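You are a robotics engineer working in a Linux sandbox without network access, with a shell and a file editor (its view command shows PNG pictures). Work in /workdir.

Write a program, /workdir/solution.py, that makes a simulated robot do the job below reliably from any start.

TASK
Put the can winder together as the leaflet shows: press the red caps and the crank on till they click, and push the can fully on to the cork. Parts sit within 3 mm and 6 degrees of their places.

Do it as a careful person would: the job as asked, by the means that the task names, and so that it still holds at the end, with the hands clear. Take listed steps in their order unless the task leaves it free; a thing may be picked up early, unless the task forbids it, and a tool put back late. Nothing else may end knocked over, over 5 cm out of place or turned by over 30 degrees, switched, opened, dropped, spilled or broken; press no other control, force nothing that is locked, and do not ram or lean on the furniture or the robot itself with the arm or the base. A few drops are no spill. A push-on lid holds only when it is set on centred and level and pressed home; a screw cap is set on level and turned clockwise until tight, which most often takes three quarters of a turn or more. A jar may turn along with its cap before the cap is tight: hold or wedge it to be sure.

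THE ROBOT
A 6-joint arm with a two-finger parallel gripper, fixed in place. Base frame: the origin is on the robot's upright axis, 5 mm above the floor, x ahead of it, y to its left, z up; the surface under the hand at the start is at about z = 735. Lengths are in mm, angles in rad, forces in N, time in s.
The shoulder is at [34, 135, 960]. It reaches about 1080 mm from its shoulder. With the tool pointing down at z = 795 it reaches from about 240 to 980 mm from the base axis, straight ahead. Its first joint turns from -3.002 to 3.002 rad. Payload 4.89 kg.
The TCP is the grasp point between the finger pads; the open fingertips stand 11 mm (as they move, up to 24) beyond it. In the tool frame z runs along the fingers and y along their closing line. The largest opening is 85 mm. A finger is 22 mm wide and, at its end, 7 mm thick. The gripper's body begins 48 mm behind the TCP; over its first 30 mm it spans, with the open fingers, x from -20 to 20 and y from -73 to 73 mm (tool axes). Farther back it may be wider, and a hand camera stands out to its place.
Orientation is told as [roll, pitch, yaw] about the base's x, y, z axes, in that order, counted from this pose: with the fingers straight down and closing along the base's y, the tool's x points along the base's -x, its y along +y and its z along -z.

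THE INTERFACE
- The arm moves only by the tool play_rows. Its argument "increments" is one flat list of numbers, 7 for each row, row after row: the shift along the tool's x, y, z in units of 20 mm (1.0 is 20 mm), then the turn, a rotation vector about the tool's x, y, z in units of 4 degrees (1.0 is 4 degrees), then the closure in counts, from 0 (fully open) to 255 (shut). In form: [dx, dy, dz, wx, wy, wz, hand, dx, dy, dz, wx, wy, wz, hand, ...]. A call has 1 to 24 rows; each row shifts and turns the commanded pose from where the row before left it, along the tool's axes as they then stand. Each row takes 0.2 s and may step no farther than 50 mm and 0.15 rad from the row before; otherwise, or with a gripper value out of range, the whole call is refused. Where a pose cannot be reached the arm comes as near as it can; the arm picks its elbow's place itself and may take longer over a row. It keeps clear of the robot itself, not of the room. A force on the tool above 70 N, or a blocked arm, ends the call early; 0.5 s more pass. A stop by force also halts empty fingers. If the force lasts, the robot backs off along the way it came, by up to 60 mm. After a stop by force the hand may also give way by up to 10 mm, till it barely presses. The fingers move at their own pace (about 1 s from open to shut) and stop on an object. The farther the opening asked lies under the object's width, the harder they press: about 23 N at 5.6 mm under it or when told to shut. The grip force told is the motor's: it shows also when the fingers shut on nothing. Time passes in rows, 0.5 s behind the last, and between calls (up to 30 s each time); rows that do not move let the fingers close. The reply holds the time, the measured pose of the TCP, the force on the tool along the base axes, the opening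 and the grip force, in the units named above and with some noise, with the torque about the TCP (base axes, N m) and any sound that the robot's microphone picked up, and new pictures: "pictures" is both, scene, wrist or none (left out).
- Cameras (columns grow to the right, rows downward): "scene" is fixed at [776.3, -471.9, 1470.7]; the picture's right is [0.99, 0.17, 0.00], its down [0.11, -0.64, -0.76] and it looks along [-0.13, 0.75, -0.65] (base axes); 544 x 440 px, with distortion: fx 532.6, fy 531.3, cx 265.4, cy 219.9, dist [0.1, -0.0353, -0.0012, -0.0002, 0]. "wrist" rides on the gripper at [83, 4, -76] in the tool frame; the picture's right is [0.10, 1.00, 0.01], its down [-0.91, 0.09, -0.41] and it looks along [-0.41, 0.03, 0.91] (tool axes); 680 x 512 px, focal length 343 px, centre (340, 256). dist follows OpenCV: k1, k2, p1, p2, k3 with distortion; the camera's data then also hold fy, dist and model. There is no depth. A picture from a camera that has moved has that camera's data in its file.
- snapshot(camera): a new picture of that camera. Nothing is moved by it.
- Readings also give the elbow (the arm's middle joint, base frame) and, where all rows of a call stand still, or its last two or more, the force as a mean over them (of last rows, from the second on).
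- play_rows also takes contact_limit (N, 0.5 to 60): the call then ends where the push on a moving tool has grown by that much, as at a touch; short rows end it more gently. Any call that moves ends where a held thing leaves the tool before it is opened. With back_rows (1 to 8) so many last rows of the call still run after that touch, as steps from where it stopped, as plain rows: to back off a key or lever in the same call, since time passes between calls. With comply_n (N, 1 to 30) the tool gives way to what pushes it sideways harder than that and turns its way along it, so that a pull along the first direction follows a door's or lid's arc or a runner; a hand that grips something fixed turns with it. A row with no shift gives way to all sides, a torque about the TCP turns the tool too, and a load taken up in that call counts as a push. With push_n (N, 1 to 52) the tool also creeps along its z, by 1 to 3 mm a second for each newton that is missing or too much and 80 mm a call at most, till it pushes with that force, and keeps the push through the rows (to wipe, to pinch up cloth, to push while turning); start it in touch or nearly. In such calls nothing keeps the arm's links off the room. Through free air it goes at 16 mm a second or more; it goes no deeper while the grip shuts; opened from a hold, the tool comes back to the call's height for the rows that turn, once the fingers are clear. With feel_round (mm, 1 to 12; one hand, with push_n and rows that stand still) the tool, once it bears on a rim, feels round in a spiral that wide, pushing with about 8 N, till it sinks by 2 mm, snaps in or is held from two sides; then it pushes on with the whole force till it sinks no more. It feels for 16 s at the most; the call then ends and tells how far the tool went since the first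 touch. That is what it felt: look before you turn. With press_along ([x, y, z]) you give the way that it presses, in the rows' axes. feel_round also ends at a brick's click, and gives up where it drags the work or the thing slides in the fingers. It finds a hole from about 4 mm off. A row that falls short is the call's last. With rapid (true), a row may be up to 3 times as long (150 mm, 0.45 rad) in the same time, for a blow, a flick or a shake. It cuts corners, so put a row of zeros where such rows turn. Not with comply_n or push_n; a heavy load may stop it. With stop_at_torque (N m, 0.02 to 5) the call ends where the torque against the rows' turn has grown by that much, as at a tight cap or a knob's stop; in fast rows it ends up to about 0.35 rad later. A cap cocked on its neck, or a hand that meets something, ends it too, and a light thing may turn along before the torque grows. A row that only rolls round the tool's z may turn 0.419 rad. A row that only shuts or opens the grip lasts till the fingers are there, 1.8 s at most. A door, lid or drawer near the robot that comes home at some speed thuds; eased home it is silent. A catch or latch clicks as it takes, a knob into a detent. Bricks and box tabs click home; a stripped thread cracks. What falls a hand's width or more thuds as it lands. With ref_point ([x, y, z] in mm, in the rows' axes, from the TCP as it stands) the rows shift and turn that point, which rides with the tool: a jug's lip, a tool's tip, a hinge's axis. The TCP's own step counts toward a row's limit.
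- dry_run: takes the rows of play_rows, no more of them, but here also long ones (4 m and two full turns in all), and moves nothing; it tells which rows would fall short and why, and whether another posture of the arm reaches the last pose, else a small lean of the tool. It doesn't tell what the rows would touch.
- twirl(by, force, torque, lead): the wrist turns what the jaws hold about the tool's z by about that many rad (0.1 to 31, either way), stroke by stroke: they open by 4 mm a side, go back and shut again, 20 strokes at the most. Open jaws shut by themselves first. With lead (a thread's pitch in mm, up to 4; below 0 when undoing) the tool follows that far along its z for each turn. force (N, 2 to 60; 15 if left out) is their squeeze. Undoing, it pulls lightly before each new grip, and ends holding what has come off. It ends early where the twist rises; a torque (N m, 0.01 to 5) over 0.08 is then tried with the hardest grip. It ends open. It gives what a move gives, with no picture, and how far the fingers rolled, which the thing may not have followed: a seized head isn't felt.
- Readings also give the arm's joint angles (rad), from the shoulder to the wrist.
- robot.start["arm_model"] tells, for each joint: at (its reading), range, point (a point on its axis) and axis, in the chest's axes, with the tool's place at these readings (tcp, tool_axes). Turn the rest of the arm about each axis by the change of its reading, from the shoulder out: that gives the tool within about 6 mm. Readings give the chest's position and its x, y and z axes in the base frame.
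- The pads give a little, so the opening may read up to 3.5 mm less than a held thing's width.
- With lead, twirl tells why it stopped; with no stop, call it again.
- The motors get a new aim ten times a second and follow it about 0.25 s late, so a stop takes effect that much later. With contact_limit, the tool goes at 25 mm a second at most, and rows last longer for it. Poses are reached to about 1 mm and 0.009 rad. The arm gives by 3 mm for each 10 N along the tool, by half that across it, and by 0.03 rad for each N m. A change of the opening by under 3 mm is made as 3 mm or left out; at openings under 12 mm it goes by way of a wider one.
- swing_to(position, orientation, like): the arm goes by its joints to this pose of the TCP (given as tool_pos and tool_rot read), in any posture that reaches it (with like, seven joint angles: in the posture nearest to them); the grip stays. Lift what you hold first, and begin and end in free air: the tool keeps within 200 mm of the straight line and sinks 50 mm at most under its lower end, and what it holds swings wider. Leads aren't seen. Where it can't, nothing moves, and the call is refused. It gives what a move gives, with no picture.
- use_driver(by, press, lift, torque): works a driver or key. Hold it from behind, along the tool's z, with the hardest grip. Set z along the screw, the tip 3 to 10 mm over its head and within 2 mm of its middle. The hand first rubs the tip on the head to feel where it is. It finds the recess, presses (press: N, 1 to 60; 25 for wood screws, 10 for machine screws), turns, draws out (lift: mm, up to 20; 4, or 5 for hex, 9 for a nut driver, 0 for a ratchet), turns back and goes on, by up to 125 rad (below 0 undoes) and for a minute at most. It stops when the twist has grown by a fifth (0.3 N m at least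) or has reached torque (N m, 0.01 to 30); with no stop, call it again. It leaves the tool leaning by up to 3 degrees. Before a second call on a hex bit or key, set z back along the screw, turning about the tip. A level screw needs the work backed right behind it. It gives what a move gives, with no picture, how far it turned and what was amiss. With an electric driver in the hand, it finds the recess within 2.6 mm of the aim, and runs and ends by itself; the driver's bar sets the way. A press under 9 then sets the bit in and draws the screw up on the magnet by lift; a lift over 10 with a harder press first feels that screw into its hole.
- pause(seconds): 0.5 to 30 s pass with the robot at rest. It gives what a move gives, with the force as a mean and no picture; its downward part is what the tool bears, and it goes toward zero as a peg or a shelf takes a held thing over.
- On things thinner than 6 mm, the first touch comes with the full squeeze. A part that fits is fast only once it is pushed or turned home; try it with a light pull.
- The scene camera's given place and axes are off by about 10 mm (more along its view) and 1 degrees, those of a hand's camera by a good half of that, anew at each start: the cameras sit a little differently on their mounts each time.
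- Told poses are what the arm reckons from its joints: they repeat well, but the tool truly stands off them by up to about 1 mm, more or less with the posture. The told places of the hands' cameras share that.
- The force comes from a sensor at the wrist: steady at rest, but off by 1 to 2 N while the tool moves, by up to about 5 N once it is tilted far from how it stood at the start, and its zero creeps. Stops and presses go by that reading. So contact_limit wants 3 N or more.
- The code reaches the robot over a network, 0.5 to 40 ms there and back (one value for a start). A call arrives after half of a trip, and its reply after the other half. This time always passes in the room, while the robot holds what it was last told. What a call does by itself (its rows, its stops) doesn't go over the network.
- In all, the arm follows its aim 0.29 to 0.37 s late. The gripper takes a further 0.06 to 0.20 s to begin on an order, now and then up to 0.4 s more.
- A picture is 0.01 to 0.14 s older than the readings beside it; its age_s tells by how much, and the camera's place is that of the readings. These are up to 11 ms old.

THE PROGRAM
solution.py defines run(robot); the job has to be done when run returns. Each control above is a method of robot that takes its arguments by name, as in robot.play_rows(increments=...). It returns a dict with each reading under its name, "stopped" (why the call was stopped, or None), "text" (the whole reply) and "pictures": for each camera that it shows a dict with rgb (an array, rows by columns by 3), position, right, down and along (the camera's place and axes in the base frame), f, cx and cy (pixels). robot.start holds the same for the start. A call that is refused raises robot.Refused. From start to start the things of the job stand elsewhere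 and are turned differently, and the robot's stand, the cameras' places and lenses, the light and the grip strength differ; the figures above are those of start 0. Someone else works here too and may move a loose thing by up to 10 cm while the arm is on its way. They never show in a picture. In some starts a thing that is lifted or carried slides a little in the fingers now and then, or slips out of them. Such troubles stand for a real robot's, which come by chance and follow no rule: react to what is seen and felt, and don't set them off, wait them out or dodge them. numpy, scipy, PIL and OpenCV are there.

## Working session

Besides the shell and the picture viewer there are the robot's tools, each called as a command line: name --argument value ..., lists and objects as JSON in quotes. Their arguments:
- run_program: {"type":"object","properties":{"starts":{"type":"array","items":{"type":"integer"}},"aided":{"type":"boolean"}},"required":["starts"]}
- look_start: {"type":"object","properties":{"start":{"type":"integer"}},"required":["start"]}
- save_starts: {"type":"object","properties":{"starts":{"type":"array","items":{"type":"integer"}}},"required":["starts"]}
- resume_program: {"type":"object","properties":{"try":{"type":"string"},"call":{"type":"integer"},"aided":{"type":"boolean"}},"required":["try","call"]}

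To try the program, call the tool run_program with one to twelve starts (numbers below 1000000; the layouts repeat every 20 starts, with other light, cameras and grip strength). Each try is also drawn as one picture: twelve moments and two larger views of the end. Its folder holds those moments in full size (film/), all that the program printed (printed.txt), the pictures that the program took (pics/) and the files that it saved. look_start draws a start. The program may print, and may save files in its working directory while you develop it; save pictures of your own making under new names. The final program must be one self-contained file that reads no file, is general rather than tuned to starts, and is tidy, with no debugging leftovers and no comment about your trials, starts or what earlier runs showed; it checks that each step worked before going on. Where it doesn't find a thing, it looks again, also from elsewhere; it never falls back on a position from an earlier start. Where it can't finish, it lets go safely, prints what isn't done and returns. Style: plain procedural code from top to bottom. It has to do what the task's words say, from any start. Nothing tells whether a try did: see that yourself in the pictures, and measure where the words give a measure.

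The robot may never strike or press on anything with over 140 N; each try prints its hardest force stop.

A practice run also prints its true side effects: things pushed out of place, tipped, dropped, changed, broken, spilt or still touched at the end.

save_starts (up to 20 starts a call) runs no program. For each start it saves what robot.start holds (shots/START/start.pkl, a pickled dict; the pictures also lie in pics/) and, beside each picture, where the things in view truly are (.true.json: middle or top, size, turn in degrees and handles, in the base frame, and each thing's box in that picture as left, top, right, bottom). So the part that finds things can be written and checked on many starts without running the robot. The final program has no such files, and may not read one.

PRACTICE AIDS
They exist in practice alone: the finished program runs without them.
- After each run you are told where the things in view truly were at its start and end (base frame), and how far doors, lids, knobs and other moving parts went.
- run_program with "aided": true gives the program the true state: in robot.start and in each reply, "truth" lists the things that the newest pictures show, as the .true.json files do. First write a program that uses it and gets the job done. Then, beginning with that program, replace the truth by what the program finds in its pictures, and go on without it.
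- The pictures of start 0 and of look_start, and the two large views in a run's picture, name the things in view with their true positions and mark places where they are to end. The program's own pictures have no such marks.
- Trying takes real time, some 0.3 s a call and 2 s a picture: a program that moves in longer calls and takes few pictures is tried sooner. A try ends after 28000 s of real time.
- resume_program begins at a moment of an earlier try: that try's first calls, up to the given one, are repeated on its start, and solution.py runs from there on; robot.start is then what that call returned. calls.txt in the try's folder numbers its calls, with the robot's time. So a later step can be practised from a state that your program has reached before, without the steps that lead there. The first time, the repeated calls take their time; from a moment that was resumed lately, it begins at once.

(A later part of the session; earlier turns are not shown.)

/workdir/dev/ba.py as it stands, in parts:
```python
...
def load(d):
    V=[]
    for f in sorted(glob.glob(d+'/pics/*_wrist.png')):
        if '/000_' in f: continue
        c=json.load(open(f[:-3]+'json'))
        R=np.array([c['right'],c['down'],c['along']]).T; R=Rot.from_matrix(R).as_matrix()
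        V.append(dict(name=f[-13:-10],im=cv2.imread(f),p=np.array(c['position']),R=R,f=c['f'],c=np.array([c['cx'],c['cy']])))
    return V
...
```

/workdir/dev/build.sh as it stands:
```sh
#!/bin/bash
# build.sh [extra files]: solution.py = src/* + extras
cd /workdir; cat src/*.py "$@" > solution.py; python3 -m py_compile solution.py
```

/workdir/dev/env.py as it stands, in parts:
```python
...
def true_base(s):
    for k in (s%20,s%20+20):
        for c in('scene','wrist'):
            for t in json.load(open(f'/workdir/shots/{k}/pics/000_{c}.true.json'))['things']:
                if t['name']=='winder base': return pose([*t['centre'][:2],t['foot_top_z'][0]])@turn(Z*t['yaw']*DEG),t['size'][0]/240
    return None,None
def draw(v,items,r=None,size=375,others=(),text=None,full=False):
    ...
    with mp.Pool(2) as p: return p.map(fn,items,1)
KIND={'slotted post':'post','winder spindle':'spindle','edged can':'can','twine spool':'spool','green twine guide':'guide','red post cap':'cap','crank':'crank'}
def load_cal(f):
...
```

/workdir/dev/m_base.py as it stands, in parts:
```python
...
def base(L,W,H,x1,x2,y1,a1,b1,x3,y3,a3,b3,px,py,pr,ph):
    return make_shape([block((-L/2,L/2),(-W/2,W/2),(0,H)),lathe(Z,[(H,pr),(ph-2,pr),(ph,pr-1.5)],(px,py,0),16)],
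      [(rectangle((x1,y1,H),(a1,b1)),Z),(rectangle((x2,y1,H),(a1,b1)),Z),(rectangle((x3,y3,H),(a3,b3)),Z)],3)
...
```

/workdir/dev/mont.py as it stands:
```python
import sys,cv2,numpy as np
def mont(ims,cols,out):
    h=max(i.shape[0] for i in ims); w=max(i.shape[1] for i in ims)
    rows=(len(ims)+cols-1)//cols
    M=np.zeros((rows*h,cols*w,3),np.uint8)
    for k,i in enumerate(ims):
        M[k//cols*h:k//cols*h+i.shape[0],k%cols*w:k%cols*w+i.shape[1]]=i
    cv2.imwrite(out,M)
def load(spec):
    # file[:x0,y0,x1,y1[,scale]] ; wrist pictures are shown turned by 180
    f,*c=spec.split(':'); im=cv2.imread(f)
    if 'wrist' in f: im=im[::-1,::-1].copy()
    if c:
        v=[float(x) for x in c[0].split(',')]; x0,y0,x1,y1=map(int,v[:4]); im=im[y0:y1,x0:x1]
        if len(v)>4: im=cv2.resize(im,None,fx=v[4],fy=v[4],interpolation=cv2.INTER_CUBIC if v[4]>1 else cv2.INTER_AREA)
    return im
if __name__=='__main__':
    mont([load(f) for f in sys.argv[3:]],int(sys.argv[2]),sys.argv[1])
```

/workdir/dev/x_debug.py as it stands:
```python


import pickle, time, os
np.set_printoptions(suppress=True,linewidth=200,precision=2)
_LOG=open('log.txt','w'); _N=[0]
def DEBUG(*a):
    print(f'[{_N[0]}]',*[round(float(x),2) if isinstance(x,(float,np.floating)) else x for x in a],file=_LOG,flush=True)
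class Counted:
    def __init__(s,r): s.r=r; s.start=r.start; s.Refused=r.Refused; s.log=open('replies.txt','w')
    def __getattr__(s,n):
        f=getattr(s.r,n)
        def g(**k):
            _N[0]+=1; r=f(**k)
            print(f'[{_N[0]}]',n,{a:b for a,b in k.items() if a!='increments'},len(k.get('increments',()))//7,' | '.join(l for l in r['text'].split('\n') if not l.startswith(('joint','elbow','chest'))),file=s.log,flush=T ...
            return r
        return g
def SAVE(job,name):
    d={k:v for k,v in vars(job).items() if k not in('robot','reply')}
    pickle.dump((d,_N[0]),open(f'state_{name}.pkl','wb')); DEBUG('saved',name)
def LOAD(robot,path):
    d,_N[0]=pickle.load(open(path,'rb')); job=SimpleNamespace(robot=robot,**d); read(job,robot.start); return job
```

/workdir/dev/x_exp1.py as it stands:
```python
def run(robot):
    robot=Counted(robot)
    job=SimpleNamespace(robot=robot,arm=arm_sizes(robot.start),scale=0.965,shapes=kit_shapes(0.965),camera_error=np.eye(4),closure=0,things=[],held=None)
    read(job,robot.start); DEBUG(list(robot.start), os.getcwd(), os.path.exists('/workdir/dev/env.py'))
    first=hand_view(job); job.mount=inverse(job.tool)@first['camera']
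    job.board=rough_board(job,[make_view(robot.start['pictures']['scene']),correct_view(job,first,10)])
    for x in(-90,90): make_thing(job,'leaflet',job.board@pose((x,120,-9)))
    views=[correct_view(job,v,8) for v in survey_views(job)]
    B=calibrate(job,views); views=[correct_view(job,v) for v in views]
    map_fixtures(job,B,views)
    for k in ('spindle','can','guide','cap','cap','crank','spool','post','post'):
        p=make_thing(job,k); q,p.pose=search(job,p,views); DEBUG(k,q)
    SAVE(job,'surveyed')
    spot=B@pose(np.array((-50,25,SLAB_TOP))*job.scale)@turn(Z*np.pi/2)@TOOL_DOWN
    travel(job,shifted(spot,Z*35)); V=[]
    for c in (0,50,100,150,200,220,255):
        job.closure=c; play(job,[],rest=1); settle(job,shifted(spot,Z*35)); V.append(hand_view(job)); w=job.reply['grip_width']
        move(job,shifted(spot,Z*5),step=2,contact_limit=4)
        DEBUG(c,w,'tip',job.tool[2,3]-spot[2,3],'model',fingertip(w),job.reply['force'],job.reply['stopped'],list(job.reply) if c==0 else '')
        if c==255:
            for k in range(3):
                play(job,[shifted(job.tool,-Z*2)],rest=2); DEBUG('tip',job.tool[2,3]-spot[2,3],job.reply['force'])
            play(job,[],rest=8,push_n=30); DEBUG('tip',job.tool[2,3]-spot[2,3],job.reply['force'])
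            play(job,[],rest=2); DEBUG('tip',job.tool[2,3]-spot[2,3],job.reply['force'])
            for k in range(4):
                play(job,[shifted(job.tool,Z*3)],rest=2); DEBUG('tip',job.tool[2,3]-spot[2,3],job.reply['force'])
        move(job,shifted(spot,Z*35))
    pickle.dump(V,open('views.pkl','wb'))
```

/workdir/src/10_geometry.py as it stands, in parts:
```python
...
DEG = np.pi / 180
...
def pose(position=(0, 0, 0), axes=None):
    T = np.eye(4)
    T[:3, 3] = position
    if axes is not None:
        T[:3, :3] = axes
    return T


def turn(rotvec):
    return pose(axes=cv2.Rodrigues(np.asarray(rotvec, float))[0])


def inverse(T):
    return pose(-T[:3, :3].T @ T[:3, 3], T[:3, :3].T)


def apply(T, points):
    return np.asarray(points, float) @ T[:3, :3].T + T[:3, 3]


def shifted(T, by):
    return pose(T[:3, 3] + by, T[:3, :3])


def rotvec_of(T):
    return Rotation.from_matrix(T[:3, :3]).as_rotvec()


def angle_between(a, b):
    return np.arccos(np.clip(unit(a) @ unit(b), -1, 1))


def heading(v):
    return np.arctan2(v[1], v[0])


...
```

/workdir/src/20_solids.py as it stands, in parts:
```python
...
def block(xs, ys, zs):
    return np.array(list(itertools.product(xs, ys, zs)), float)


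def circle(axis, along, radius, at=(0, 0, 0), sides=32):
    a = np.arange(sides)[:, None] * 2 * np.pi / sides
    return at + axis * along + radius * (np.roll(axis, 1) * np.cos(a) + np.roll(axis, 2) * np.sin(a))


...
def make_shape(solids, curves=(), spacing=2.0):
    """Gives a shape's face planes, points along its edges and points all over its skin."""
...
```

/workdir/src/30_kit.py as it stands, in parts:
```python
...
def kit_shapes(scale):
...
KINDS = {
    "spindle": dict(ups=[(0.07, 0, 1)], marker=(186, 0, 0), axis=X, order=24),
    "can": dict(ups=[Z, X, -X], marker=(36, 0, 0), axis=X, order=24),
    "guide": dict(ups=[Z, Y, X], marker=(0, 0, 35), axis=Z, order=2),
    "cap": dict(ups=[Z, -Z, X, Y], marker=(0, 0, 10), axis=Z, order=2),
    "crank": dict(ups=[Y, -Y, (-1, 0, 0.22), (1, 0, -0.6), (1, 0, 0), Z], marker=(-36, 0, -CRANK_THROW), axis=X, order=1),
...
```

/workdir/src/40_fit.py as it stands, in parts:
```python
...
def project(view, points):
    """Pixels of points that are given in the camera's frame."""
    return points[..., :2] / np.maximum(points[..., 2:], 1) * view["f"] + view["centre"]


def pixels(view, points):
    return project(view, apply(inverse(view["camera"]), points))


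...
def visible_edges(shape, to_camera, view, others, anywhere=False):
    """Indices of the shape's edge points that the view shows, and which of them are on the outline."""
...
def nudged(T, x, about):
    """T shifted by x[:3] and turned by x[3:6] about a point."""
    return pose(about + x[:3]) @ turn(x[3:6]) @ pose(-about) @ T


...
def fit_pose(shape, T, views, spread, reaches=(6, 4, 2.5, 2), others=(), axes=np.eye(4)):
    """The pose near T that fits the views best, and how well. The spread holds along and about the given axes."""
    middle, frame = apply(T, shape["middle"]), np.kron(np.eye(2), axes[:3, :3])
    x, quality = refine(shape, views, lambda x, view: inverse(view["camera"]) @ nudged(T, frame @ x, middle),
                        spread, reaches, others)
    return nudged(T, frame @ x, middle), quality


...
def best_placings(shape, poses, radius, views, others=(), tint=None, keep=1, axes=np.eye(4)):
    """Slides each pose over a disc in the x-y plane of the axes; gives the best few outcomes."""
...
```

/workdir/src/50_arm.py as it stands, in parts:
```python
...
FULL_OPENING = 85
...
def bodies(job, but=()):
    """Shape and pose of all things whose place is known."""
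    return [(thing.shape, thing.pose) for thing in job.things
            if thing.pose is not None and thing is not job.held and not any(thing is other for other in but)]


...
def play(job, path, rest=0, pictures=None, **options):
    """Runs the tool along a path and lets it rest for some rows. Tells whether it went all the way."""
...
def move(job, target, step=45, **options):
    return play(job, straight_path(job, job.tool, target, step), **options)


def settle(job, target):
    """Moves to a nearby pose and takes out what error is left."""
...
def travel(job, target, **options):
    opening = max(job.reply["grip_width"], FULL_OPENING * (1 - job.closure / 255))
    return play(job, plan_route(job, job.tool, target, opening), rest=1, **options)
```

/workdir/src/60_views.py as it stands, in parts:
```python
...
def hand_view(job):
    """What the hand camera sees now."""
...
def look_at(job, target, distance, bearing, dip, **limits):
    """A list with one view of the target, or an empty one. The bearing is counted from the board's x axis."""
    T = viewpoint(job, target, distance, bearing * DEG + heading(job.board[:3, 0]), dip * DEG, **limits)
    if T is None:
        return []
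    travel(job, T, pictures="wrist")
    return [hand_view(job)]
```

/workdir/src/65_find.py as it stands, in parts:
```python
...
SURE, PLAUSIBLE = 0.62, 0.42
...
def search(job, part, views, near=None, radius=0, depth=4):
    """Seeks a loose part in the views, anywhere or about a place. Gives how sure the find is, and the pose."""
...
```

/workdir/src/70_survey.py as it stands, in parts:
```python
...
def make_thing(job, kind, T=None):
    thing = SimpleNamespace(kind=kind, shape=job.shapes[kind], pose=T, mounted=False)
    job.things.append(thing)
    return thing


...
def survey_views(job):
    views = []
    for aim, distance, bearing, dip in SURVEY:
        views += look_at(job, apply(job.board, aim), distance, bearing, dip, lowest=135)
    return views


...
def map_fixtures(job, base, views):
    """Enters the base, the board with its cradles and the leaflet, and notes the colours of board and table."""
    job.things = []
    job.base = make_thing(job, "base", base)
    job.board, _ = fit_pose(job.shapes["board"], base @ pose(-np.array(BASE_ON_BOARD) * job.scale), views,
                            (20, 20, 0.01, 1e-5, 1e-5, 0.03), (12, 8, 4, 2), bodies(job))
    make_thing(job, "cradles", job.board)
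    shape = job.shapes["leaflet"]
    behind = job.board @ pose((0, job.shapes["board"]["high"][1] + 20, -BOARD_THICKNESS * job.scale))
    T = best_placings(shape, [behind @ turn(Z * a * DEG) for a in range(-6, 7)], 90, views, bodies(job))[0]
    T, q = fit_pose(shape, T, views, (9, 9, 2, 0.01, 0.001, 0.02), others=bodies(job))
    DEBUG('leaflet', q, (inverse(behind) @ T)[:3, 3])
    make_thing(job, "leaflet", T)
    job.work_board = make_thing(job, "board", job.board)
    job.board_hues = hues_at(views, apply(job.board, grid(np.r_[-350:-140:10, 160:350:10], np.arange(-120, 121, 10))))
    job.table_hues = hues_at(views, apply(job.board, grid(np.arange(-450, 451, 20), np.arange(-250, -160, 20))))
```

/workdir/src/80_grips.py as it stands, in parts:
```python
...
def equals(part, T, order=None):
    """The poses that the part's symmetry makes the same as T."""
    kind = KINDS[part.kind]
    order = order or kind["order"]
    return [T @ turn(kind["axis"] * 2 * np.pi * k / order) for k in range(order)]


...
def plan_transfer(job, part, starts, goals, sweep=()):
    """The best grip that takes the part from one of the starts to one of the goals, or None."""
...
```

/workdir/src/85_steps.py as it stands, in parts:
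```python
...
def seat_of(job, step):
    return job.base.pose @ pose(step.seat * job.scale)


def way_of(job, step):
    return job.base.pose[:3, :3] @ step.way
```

```bash
cd /workdir && cat > src/75_track.py <<'EOF'


# ---------------------------------------------------------------- keeping track of things


def middle_of(thing):
    return apply(thing.pose, thing.shape["middle"])


def offset(part, A, B):
    """How far apart two poses of a part are, in mm and in degrees, allowing for its symmetry."""
    kind, change = KINDS[part.kind], inverse(A) @ B
    distance = np.linalg.norm(apply(change, part.shape["middle"]) - part.shape["middle"])
    if kind["order"] > 2:
        return distance, angle_between(change[:3, :3] @ kind["axis"], kind["axis"]) / DEG
    return distance, min(np.linalg.norm(rotvec_of(T)) for T in equals(part, change)) / DEG


def look_around(job, target, distance, bearings=(50, 130), dip=55, **limits):
    now = heading((inverse(job.board) @ job.tool)[:3, 0] * -1) / DEG
    bearings = bearings if abs(bearings[0] - now) < abs(bearings[-1] - now) else bearings[::-1]
    return [view for bearing in bearings for view in look_at(job, target, distance, bearing, dip, **limits)]


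def locate(job, part):
    """Finds a loose part from close up; where it isn't, looks farther and farther afield."""
    for reach in ("near", "around", "everywhere", "everywhere"):
        if reach == "everywhere":
            T = search(job, part, survey_views(job), depth=8)[1]
        elif part.pose is None:
            continue
        elif reach == "around":
            views = look_around(job, middle_of(part), 340, (20, 90, 160), 65, lowest=135)
            T = search(job, part, views, middle_of(part), 300)[1]
        else:
            T = part.pose
        for _ in range(3):
            if T is None:
                break
            last, part.pose = part.pose, T
            views = look_around(job, middle_of(part), 200, subject=part, lowest=60)
            quality, T = search(job, part, views, middle_of(part), 150)
            DEBUG('locate', part.kind, reach, quality, T is not None and np.round(offset(part, T, part.pose), 1))
            SHOW(job, views, part, T)
            if quality > SURE and offset(part, T, part.pose)[0] < 30:
                part.pose = T
                return views
            part.pose = last
    return None


def move_base(job, T):
    """Enters a new pose for the base and all that is mounted on it."""
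    change = T @ inverse(job.base.pose)
    for thing in job.things:
        if thing.mounted or thing is job.base:
            thing.pose = change @ thing.pose


def track_base(job, views):
    """Refits the base near its known pose. Tells whether it is there."""
    others = bodies(job, but=[job.base, job.work_board])
    if job.held:
        others.append((job.held.shape, job.tool @ job.hold))
    T, quality = fit_pose(job.base.shape, job.base.pose, views, (3, 3, 0.7, 1e-4, 1e-4, 0.02), (10, 6, 4, 2.5, 2), others)
    DEBUG('base', quality, (inverse(job.base.pose) @ T)[:3, 3], rotvec_of(inverse(job.base.pose) @ T)[2] / DEG)
    if quality > SURE:
        move_base(job, T)
    return quality > SURE


def track_hold(job, view):
    """Refits the held part's pose in the hand, where it can slide and turn between the pads. Tells whether it is there."""
    shape, T = job.held.shape, job.tool @ job.hold
    others = bodies(job, but=[job.work_board])
    spread = (2, 0.5, 2, 0.01, 0.06, 0.01)
    fits = [fit_pose(shape, T, [view], spread, (9, 6, 4, 2.5, 2), others, job.tool)]
    if fits[0][1] < SURE:
        pads = apply(job.tool, Z * 10)
        poses = [nudged(T, np.r_[0, 0, 0, job.tool[:3, 1] * angle * DEG], pads) for angle in range(-40, 41, 4)]
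        fits += [fit_pose(shape, T, [view], spread, (9, 6, 4, 2.5, 2), others, job.tool)
                 for T in best_placings(shape, poses, 20, [view], others, keep=6, axes=job.tool @ turn(X * np.pi / 2))]
    T, quality = max(fits, key=lambda fit: fit[1])
    DEBUG('hold', quality, len(fits), (apply(T, shape['middle']) - apply(job.tool @ job.hold, shape['middle'])) @ job.tool[:3, :3], rotvec_of(inverse(job.tool) @ T @ inverse(job.hold)) / DEG)
    SHOW(job, [view], job.held, T)
    if quality > PLAUSIBLE:
        job.hold = inverse(job.tool) @ T
    return quality > PLAUSIBLE
EOF
cat > src/82_handle.py <<'EOF'


# ---------------------------------------------------------------- handling


def aim_fingers(job, opening):
    """Sets the opening that the fingers take during the next move."""
    job.closure = int(np.clip(round(255 * (1 - opening / FULL_OPENING)), 0, 255))


def set_fingers(job, opening):
    aim_fingers(job, opening)
    play(job, [], rest=2)


def force(job):
    return np.array(job.reply.get("mean force", job.reply["force"]))


def pick(job, part, plan, views):
    """Takes a located part with the planned grip. Tells whether it is in the hand."""
    grip = plan.grip
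    aim_fingers(job, plan.opening)
    travel(job, plan.start @ grip.tool @ pose(-Z * APPROACH), pictures="wrist")
    view = hand_view(job)
    T, quality = fit_pose(part.shape, plan.start, [view], (2, 2, 0.3, 0.003, 0.003, 0.02),
                          others=bodies(job, but=[part, job.work_board]))
    DEBUG('pregrasp', quality, np.round(offset(part, T, plan.start), 1))
    SHOW(job, [view], part, T)
    if quality < PLAUSIBLE:
        return False
    target = T @ grip.tool
    settle(job, target @ pose(-Z * APPROACH))
    if not move(job, target, step=5, contact_limit=6) and np.linalg.norm((job.tool - target)[:3, 3]) > 3:
        move(job, target @ pose(-Z * APPROACH))
        return False
    DEBUG('at grasp', (inverse(target) @ job.tool)[:3, 3], force(job))
    set_fingers(job, 0)
    DEBUG('closed', job.reply['grip_width'], grip.width, job.reply['finger_force'], force(job))
    job.held, job.hold, job.width = part, inverse(grip.tool), job.reply["grip_width"]
    move(job, shifted(target, Z * 30), step=10, rest=2)
    DEBUG('lifted', job.reply['grip_width'], force(job))
    return True
EOF
cat >> dev/x_debug.py <<'EOF'
_S=[0]
def SHOW(job,views,part,T):
    for v in views:
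        size=420; items=[(part.shape,T if T is not None else part.pose)]
        box=pixels(v,apply(items[0][1],part.shape['corners'])); c=(box.min(0)+box.max(0))/2; r=min(340,np.ptp(box,axis=0).max()/2+45)
        if r==340: c=v['centre']
        k=size/2/r; A=np.array([[-k,0,size/2+k*c[0]],[0,-k,size/2+k*c[1]]])
        im=cv2.warpAffine((255*(v['tones'][...,::-1]/255)**0.8).astype(np.uint8),A,(size,size),flags=cv2.INTER_CUBIC)
        for (shape,P),col,oth in ((items[0],(0,255,0),bodies(job,but=[part,job.work_board])),((job.base.shape,job.base.pose),(255,255,0),items+bodies(job,but=[part,job.base,job.work_board]))):
            M=inverse(v['camera'])@P; ch,_=visible_edges(shape,M,v,oth)
            for p in project(v,apply(M,shape['points'][ch]))@A[:,:2].T+A[:,2]: cv2.circle(im,tuple((p*16).round().astype(int).tolist()),10,col,-1,cv2.LINE_AA,4)
        cv2.putText(im,f'{_S[0]} [{_N[0]}]',(3,14),0,0.5,(0,255,255),1)
        cv2.imwrite(f's{_S[0]:03d}_{part.kind}.jpg',im); _S[0]+=1
    pickle.dump(dict(views=[{k:(x.round().astype(np.uint8) if k=='tones' else x) for k,x in v.items() if isinstance(k,str)} for v in views],T=T,part=job.things.index(part) if False else [t is part for t in job.things].index(True),
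        things=[(t.kind,t.pose,t.mounted) for t in job.things],job={k:x for k,x in vars(job).items() if k in('scale','board','board_hues','table_hues','hold','tool','camera_error','mount','arm')},truth=job.reply.get('truth')),open(f'd{_S[0]-1:03d}_{part.kind}.pkl','wb'))
NAMES={'post':'slotted post','spindle':'winder spindle','can':'edged can','spool':'twine spool','guide':'green twine guide','cap':'red post cap','crank':'crank','base':'winder base'}
def TRUTH(job,kind):
    T=job.reply.get('truth') or []
    T=T['things'] if isinstance(T,dict) else T
    for t in T:
        if t['name']==NAMES[kind]: DEBUG('  truth',kind,apply(inverse(job.base.pose),t['centre'])/job.scale,t['yaw']-heading(job.base.pose[:3,0])/DEG,t['size'],(np.array(t['foot_top_z'])-job.base.pose[2,3])/job.scale,{k:v for k,v in t.items() if k not in('name','centre','yaw','size','foot_top_z','box')})
EOF
cat > dev/x_exp2.py <<'EOF'


def run(robot):
    robot=Counted(robot); job=LOAD(robot,'/workdir/runs/008_start4/state_surveyed.pkl')
    for n,step in enumerate(STEPS[:5]):
        DEBUG('=====',step.name)
        part=[t for t in job.things if t.kind==step.kind and not t.mounted][0]
        views=locate(job,part); way=way_of(job,step); lead=step.stretch*job.scale+HOVER
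        plan=plan_transfer(job,part,equals(part,part.pose),equals(part,seat_of(job,step),24 if part.kind=='crank' else None),[-way*lead])
        variant=inverse(seat_of(job,step))@plan.goal
        pick(job,part,plan,views)
        goal=lambda back: shifted(seat_of(job,step)@variant@inverse(job.hold),-way*back)
        travel(job,goal(lead),pictures='wrist')
        for k in range(2):
            v=hand_view(job); track_base(job,[v]); track_hold(job,v); settle(job,goal(lead))
        play(job,[],rest=2); zero=force(job); R=job.base.pose[:3,:3]
        SAVE(job,f'hover{n}')
        rep=lambda tag: DEBUG(tag,(job.tool-goal(0))[:3,3]@R,(force(job)-zero)@R,job.reply['stopped'] and job.reply['stopped'][:40],job.reply.get('sound'),job.reply['grip_width'])
        move(job,goal(-3),step=3,contact_limit=6); rep('in')
        for k in range(8 if part.kind=='cap' else 3):
            play(job,[shifted(job.tool,way*2)],rest=2); rep('push')
        for k in range(3):
            play(job,[shifted(job.tool,(force(job)-zero)*[.15,.15,.35])],rest=2)
        rep('relaxed')
        set_fingers(job,plan.release); job.held=None; part.pose=seat_of(job,step); part.mounted=True
        move(job,job.tool@pose(-Z*APPROACH),step=15); aim_fingers(job,85)
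        views=look_around(job,middle_of(part),200,subject=part); track_base(job,views)
        T,q=fit_pose(part.shape,part.pose,views,(3,3,3,.05,.05,.05),others=bodies(job,but=[part,job.work_board]))
        DEBUG('check',q,(inverse(job.base.pose)@T)[:3,3]/job.scale,rotvec_of(inverse(job.base.pose)@T)/DEG); SHOW(job,views,part,T); TRUTH(job,part.kind)
        SAVE(job,f'done{n}')
EOF
dev/build.sh dev/x_debug.py dev/x_exp2.py
```

```text
(no output)
```

resume_program --try "008_start4" --call 9 --aided true

```text
start 4: the program ran to its end; ended at 306 s after 171 calls; force stops 0; side effects: none; picture: runs/009_start4/film.png
truly, at the start (base frame, mm): slotted post middle [620.0, -373.0, 796.0], turned 127.0 degrees; slotted post middle [508.0, -284.0, 796.0], turned -5.0 degrees; winder spindle middle [519.0, 130.0, 769.0], turned -177.0 degrees; edged can middle [548.0, -358.0, 769.0], turned 3.0 degrees; twine spool middle [618.0, -305.0, 774.0], turned 88.0 degrees; green twine guide middle [613.0, -425.0, 789.0], turned -139.0 degrees; red post cap middle [689.0, 197.0, 753.0], turned -95.0 degrees; red post cap middle [697.0, 279.0, 750.0], turned -41.0 degrees; crank middle [636.0, 96.0, 756.0], turned 11.0 degrees; winder base middle [626.0, -127.0, 783.0], turned -87.0 degrees; blue work board middle [616.0, -118.0, 755.0], turned -87.0 degrees; can winder leaflet middle [864.0, -120.0, 869.0], turned -87.0 degrees
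truly, at the end (base frame, mm): slotted post middle [588.0, -121.0, 808.0], turned 93.0 degrees; slotted post middle [582.0, 13.0, 773.0], turned 93.0 degrees; winder spindle middle [587.0, -89.0, 840.0], turned 131.0 degrees; edged can middle [548.0, -357.0, 769.0], turned 3.0 degrees; twine spool middle [618.0, -305.0, 774.0], turned 88.0 degrees; green twine guide middle [613.0, -425.0, 789.0], turned -138.0 degrees; red post cap middle [584.0, -11.0, 837.0], turned 93.0 degrees; red post cap middle [587.0, -103.0, 857.0], turned -97.0 degrees; crank middle [636.0, 96.0, 756.0], turned 11.0 degrees; winder base middle [626.0, -127.0, 783.0], turned -87.0 degrees; blue work board middle [616.0, -118.0, 755.0], turned -87.0 degrees; can winder leaflet middle [864.0, -120.0, 869.0], turned -87.0 degrees
```

```bash
cd /workdir && grep -v -e search -e saved runs/009_start4/log.txt | head -64 | cut -c1-200; python3 dev/mont.py view/a.png 5 $(ls runs/009_start4/s0*.jpg | head -15 | sed 's/$/:0,0,420,420,0.8/')
```

```text
[9] ===== post at the can's end
[11] locate post near 0.81 [0.2 0.3]
[12] pregrasp 0.81 [0.2 0.1]
[17] at grasp [0.6  0.21 0.56] [-0.2 -0.5 -0.2]
[18] closed 41.6 41.73 51.5 [-0.15 -0.7   0.09]
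[19] lifted 41.6 [-0.34 -0.55 -0.82]
[20] base 0.96 [-0.14  0.12  0.09] -0.01
[20] hold 0.87 1 [-0.79  0.12 -0.48] [ 0.15 -0.16  0.05]
[25] base 0.96 [-0.02 -0.05  0.26] -0.0
[25] hold 0.87 1 [-0.06  0.12 -0.22] [-0.07  0.11  0.04]
[31] in [0.1  0.4  2.56] [-0.21 -0.02  1.36] stopped in row 10: the force on the tool None 41.6
[32] push [0.1  0.4  2.56] [-0.45 -1.64  5.79] None None 41.6
[33] push [0.21 0.49 2.56] [-0.96 -2.84 10.79] None None 41.6
[34] push [0.31 0.49 2.46] [-1.43 -3.98 15.6 ] None None 41.6
[37] relaxed [-0.12  0.01  2.56] [1.02 1.56 0.9 ] None None 41.6
[41] base 0.96 [ 0.2  -0.02 -0.19] 0.02
[41] check 0.87 [ -5.26 -40.35  12.69] [-0.02 -0.05  0.17]
[41]   truth post [ -5.02 -39.92  65.54] 180.25 [19.0, 42.0, 102.0] [ 11.77 119.31] {'tilt': 0}
[41]   truth post [ 159.43 -132.26   53.94] 82.25 [19.0, 42.0, 102.0] [  0.17 107.71] {'tilt': 0}
[41] ===== post at the crank's end
[43] locate post near 0.88 [0.8 0.1]
[44] pregrasp 0.85 [0.3 0.1]
[49] at grasp [0.33 0.58 0.64] [-0.3 -0.5 -0.4]
[50] closed 41.6 41.73 51.1 [-0.26 -0.56 -0.28]
[51] lifted 41.6 [ 0.11  0.17 -1.21]
[52] base 0.95 [-0.05 -0.04  0.12] -0.04
[52] hold 0.62 1 [0.43 0.1  0.09] [-0.33  3.44  0.02]
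[57] base 0.95 [-0.07  0.06 -0.05] 0.02
[57] hold 0.51 7 [-2.91 -0.22  7.76] [-0.35  4.99 -0.01]
[63] in [ 0.11  0.17 10.26] [-0.63 -0.19  1.51] stopped in row 8: the force on the tool  None 41.6
[64] push [ 0.23  0.56 10.36] [-0.75 -0.8   5.56] None None 41.6
[65] push [ 0.03  0.57 10.36] [-1.51 -2.42 10.38] None None 41.6
[66] push [-0.29  0.19 10.16] [-2.23 -1.39 14.1 ] None None 41.6
[69] relaxed [-0.48  0.5  10.26] [0.45 1.06 0.48] None None 41.6
[73] base 0.9 [ 0.07 -0.04  0.05] 0.02
[73] check 0.13 [-96.33 -38.82  11.01] [0.11 0.76 0.49]
[73]   truth post [ -4.98 -39.91  65.43] 180.24 [19.0, 42.0, 102.0] [ 11.66 119.19] {'tilt': 0}
[73]   truth post [-148.5   -39.33   29.58] 180.24 [19.0, 42.0, 102.0] [-1.  59.1] {'tilt': 112}
[73] ===== spindle
[75] locate spindle near 0.83 [0.5 0.1]
[76] pregrasp 0.75 [0.5 0. ]
[81] at grasp [ 0.65 -0.19 -0.08] [-0.5  0.2 -0.1]
[82] closed 18.4 18.78 53.8 [1.07 0.65 0.06]
[83] lifted 18.4 [-0.47  0.07 -4.35]
[84] base 0.87 [ 0.03 -0.25 -0.08] 0.0
[84] hold 0.73 1 [-0.44 -0.29 -0.53] [-0.    0.53  0.1 ]
[89] base 0.86 [-0.07  0.15 -0.02] 0.01
[89] hold 0.77 1 [-0.12 -0.06  0.37] [0.   0.   0.09]
[95] in [0.03 0.25 3.11] [-0.25 -0.42  1.34] stopped in row 10: the force on the tool None 18.4
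[96] push [-0.07  0.35  3.01] [-0.58 -0.83  6.11] None None 18.4
[97] push [0.04 0.45 2.91] [-1.06 -1.21 10.98] None None 18.4
[98] push [0.15 0.74 2.81] [-1.34 -1.76 13.92] None None 18.4
[101] relaxed [-0.27  0.16  3.41] [-0.08 -0.21  0.22] None None 18.4
[105] base 0.91 [ 0.11 -0.01  0.1 ] -0.05
[105] check 0.71 [-132.22  -39.65  105.42] [-0.1   0.26 -0.17]
[105]   truth spindle [-21.93 -40.04 104.43] -89.72 [41.0, 41.0, 211.0] [ 80.18 129.73] {'tilt': 90}
[105] ===== cap at the crank's end
[107] locate cap near 0.88 [0.5 0.1]
[108] pregrasp 0.89 [0.1 0. ]
[113] at grasp [ 0.52  0.23 -0.67] [-0.5  0.4 -0.2]
[114] closed 48.3 48.18 51.6 [-0.43  0.28 -0.02]
[115] lifted 48.3 [-0.25  0.17 -0.91]
[117] base 0.8 [-0.13  0.2   0.12] 0.05
[117] hold 0.76 1 [-0.63  0.    0.86] [ 0.03  0.02 -0.03]
```

View /workdir/view/a.png

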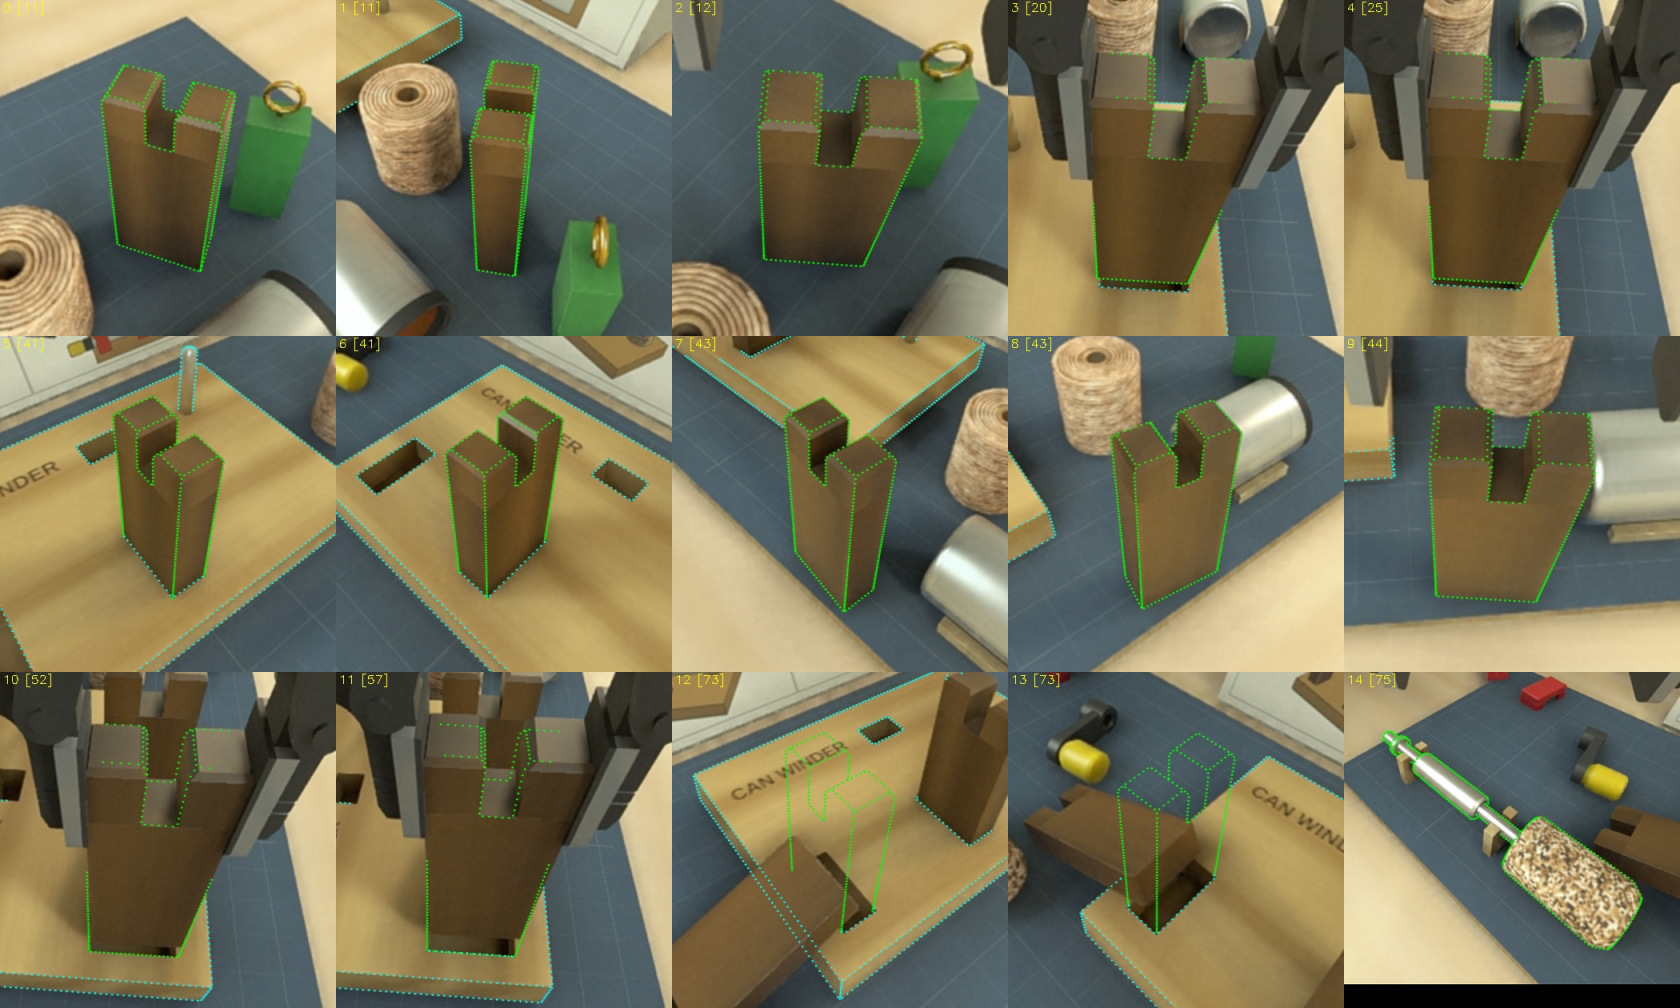

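```bash
cd /workdir && grep -v -e search -e saved runs/009_start4/log.txt | tail -23 | cut -c1-150; sed -n '11,21p;43,53p' runs/009_start4/replies.txt | sed 's/.*\(tool_pos.*\)| force:.*/\1/'; grep -i -e click -e thud -e sound runs/009_start4/replies.txt | sed 's/t: .*finger_force/.../'
```

```text
[145] locate cap near 0.84 [0.9 1.5]
[146] pregrasp 0.86 [0.6 0. ]
[151] at grasp [ 0.09  0.29 -0.54] [0.7 0.2 0.9]
[152] closed 48.3 48.18 52.1 [0.54 0.25 0.67]
[153] lifted 48.3 [ 0.36  0.4  -0.05]
[154] base 0.95 [-0.08 -0.41 -0.04] 0.01
[154] hold 0.69 1 [-0.31 -0.24  0.18] [ 0.09 -0.35 -0.12]
[159] base 0.95 [-0.02  0.32  0.18] 0.01
[159] hold 0.75 1 [-0.43  0.07  0.31] [ 0.07 -0.21 -0.06]
[165] in [ 1.07  0.88 17.68] [ -5.36  -0.01 -32.32] stopped in row 3: the force on the tool  None 48.3
[166] push [ 1.16  0.78 17.48] [ -4.62  -0.19 -27.96] None None 48.3
[167] push [ 1.37  0.87 17.38] [ -4.25  -0.62 -25.51] None None 48.3
[168] push [ 1.89  1.34 17.28] [ -3.59  -1.2  -21.23] None None 48.3
[169] push [ 2.52  1.91 16.88] [ -2.85  -1.57 -17.09] None None 48.3
[170] push [ 3.5   1.57 16.58] [ -2.06  -1.79 -12.72] None None 48.3
[171] push [ 3.92  1.95 16.38] [-1.38 -2.59 -8.1 ] None None 48.3
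[172] push [ 3.92  1.95 16.28] [-1.35 -1.62 -5.55] None None 48.3
[173] push [ 3.83  2.25 16.38] [-1.72 -2.08 -1.05] None None 48.3
[176] relaxed [ 3.03  2.19 16.18] [-1.35  0.24 -1.23] None None 48.3
[180] base 0.91 [-0.22 -0.22 -0.01] -0.04
[180] check 0.42 [ -4.73 -38.07 106.64] [ 1.46  0.39 -0.75]
[180]   truth cap [-123.9   -38.17   97.08] 180.27 [26.0, 48.0, 16.0] [ 86.53 108.67] {'tilt': 11}
[180]   truth cap [-26.86 -39.63 118.16] -9.73 [26.0, 48.0, 16.0] [100.24 136.09] {'tilt': 58}
tool_pos: [589.2, -123.5, 874.1] | tool_rot: [0.0, -0.001, -1.527] 
tool_pos: [587.6, -122.8, 873.8] | tool_rot: [0.0, -0.001, -1.525] 
tool_pos: [587.3, -123.6, 873.6] | tool_rot: [0.004, 0.005, -1.516] 
tool_pos: [588.8, -123.5, 874.2] | tool_rot: [0.004, 0.005, -1.527] 
tool_pos: [587.5, -122.5, 874.2] | tool_rot: [0.0, 0.0, -1.52] 
tool_pos: [587.4, -122.5, 874.3] | tool_rot: [0.0, 0.0, -1.52] 
tool_pos: [587.2, -123.5, 874.0] | tool_rot: [0.0, 0.0, -1.52] 
tool_pos: [587.8, -122.8, 874.0] | tool_rot: [0.0, 0.0, -1.52] 
tool_pos: [587.8, -123.0, 873.9] | tool_rot: [0.011, 0.003, -1.527] 
tool_pos: [587.9, -122.8, 873.7] | tool_rot: [-0.002, 0.0, -1.517] 
tool_pos: [587.9, -122.9, 873.7] | tool_rot: [-0.002, 0.0, -1.519] 
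tool_pos: [583.5, -39.0, 874.1] | tool_rot: [-0.003, 0.002, -1.517] 
tool_pos: [583.3, -36.2, 874.5] | tool_rot: [-0.004, -0.063, -1.525] 
tool_pos: [584.2, -36.4, 874.3] | tool_rot: [-0.004, -0.063, -1.525] 
tool_pos: [584.6, -36.8, 875.1] | tool_rot: [-0.012, -0.058, -1.525] 
tool_pos: [583.5, -36.2, 875.2] | tool_rot: [-0.003, -0.063, -1.517] 
tool_pos: [583.5, -36.2, 875.2] | tool_rot: [-0.003, -0.063, -1.517] 
tool_pos: [584.0, -28.1, 881.5] | tool_rot: [-0.01, -0.145, -1.527] 
tool_pos: [583.8, -28.9, 881.2] | tool_rot: [-0.014, -0.15, -1.517] 
tool_pos: [584.2, -28.6, 881.7] | tool_rot: [-0.01, -0.143, -1.527] 
tool_pos: [584.2, -28.5, 881.5] | tool_rot: [-0.014, -0.15, -1.517] 
tool_pos: [584.2, -28.5, 881.5] | tool_rot: [-0.014, -0.15, -1.517] 
```

```bash
cd /workdir/dev && cat >> env.py <<'EOF'
def load_show(f):
    D=pickle.load(open(f,'rb')); job=SimpleNamespace(**D['job'],things=[],held=None); job.shapes=kit_shapes(job.scale)
    for v in D['views']: v['tones']=v['tones'].astype(np.float32)
    for k,P,m in D['things']:
        t=make_thing(job,k,P); t.mounted=m
        if k=='base': job.base=t
        if k=='board': job.work_board=t
    return job,D['views'],job.things[D['part']],D['T'],D['truth']
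EOF
cat > t.py <<'EOF'
from env import *
job,V,p,T,tr=load_show('/workdir/runs/009_start4/d013_post.pkl')
P=job.base.pose@pose(np.array((-148.5,-39.3,29.6))*job.scale)@turn(-Y*112*DEG)@pose(-Z*53.7*job.scale)
for c,h in((3,6),):
    prongs = [np.vstack([block((-10, 10), (k * 5.4, k * 22), (87.7, 107.5 - 2)),block((-8.5, 8.5), (k * 6.9, k * 20.5), (107.5,))]) for k in (-1, 1)]
    sh=make_shape([s*job.scale for s in [np.vstack([block((-10,10),(-22,22),(h,87.7)),block((c-10,10-c),(c-22,22-c),(0,))])]+prongs])
    P,q=fit_pose(sh,P,V,(3,3,3,.05,.05,.05),others=[(job.base.shape,job.base.pose)]); print(q)
mont([draw(v,[(sh,P)],size=700) for v in V],2,'../view/a.png')
EOF
python3 t.py
```

```text
0.7418690774093514
```

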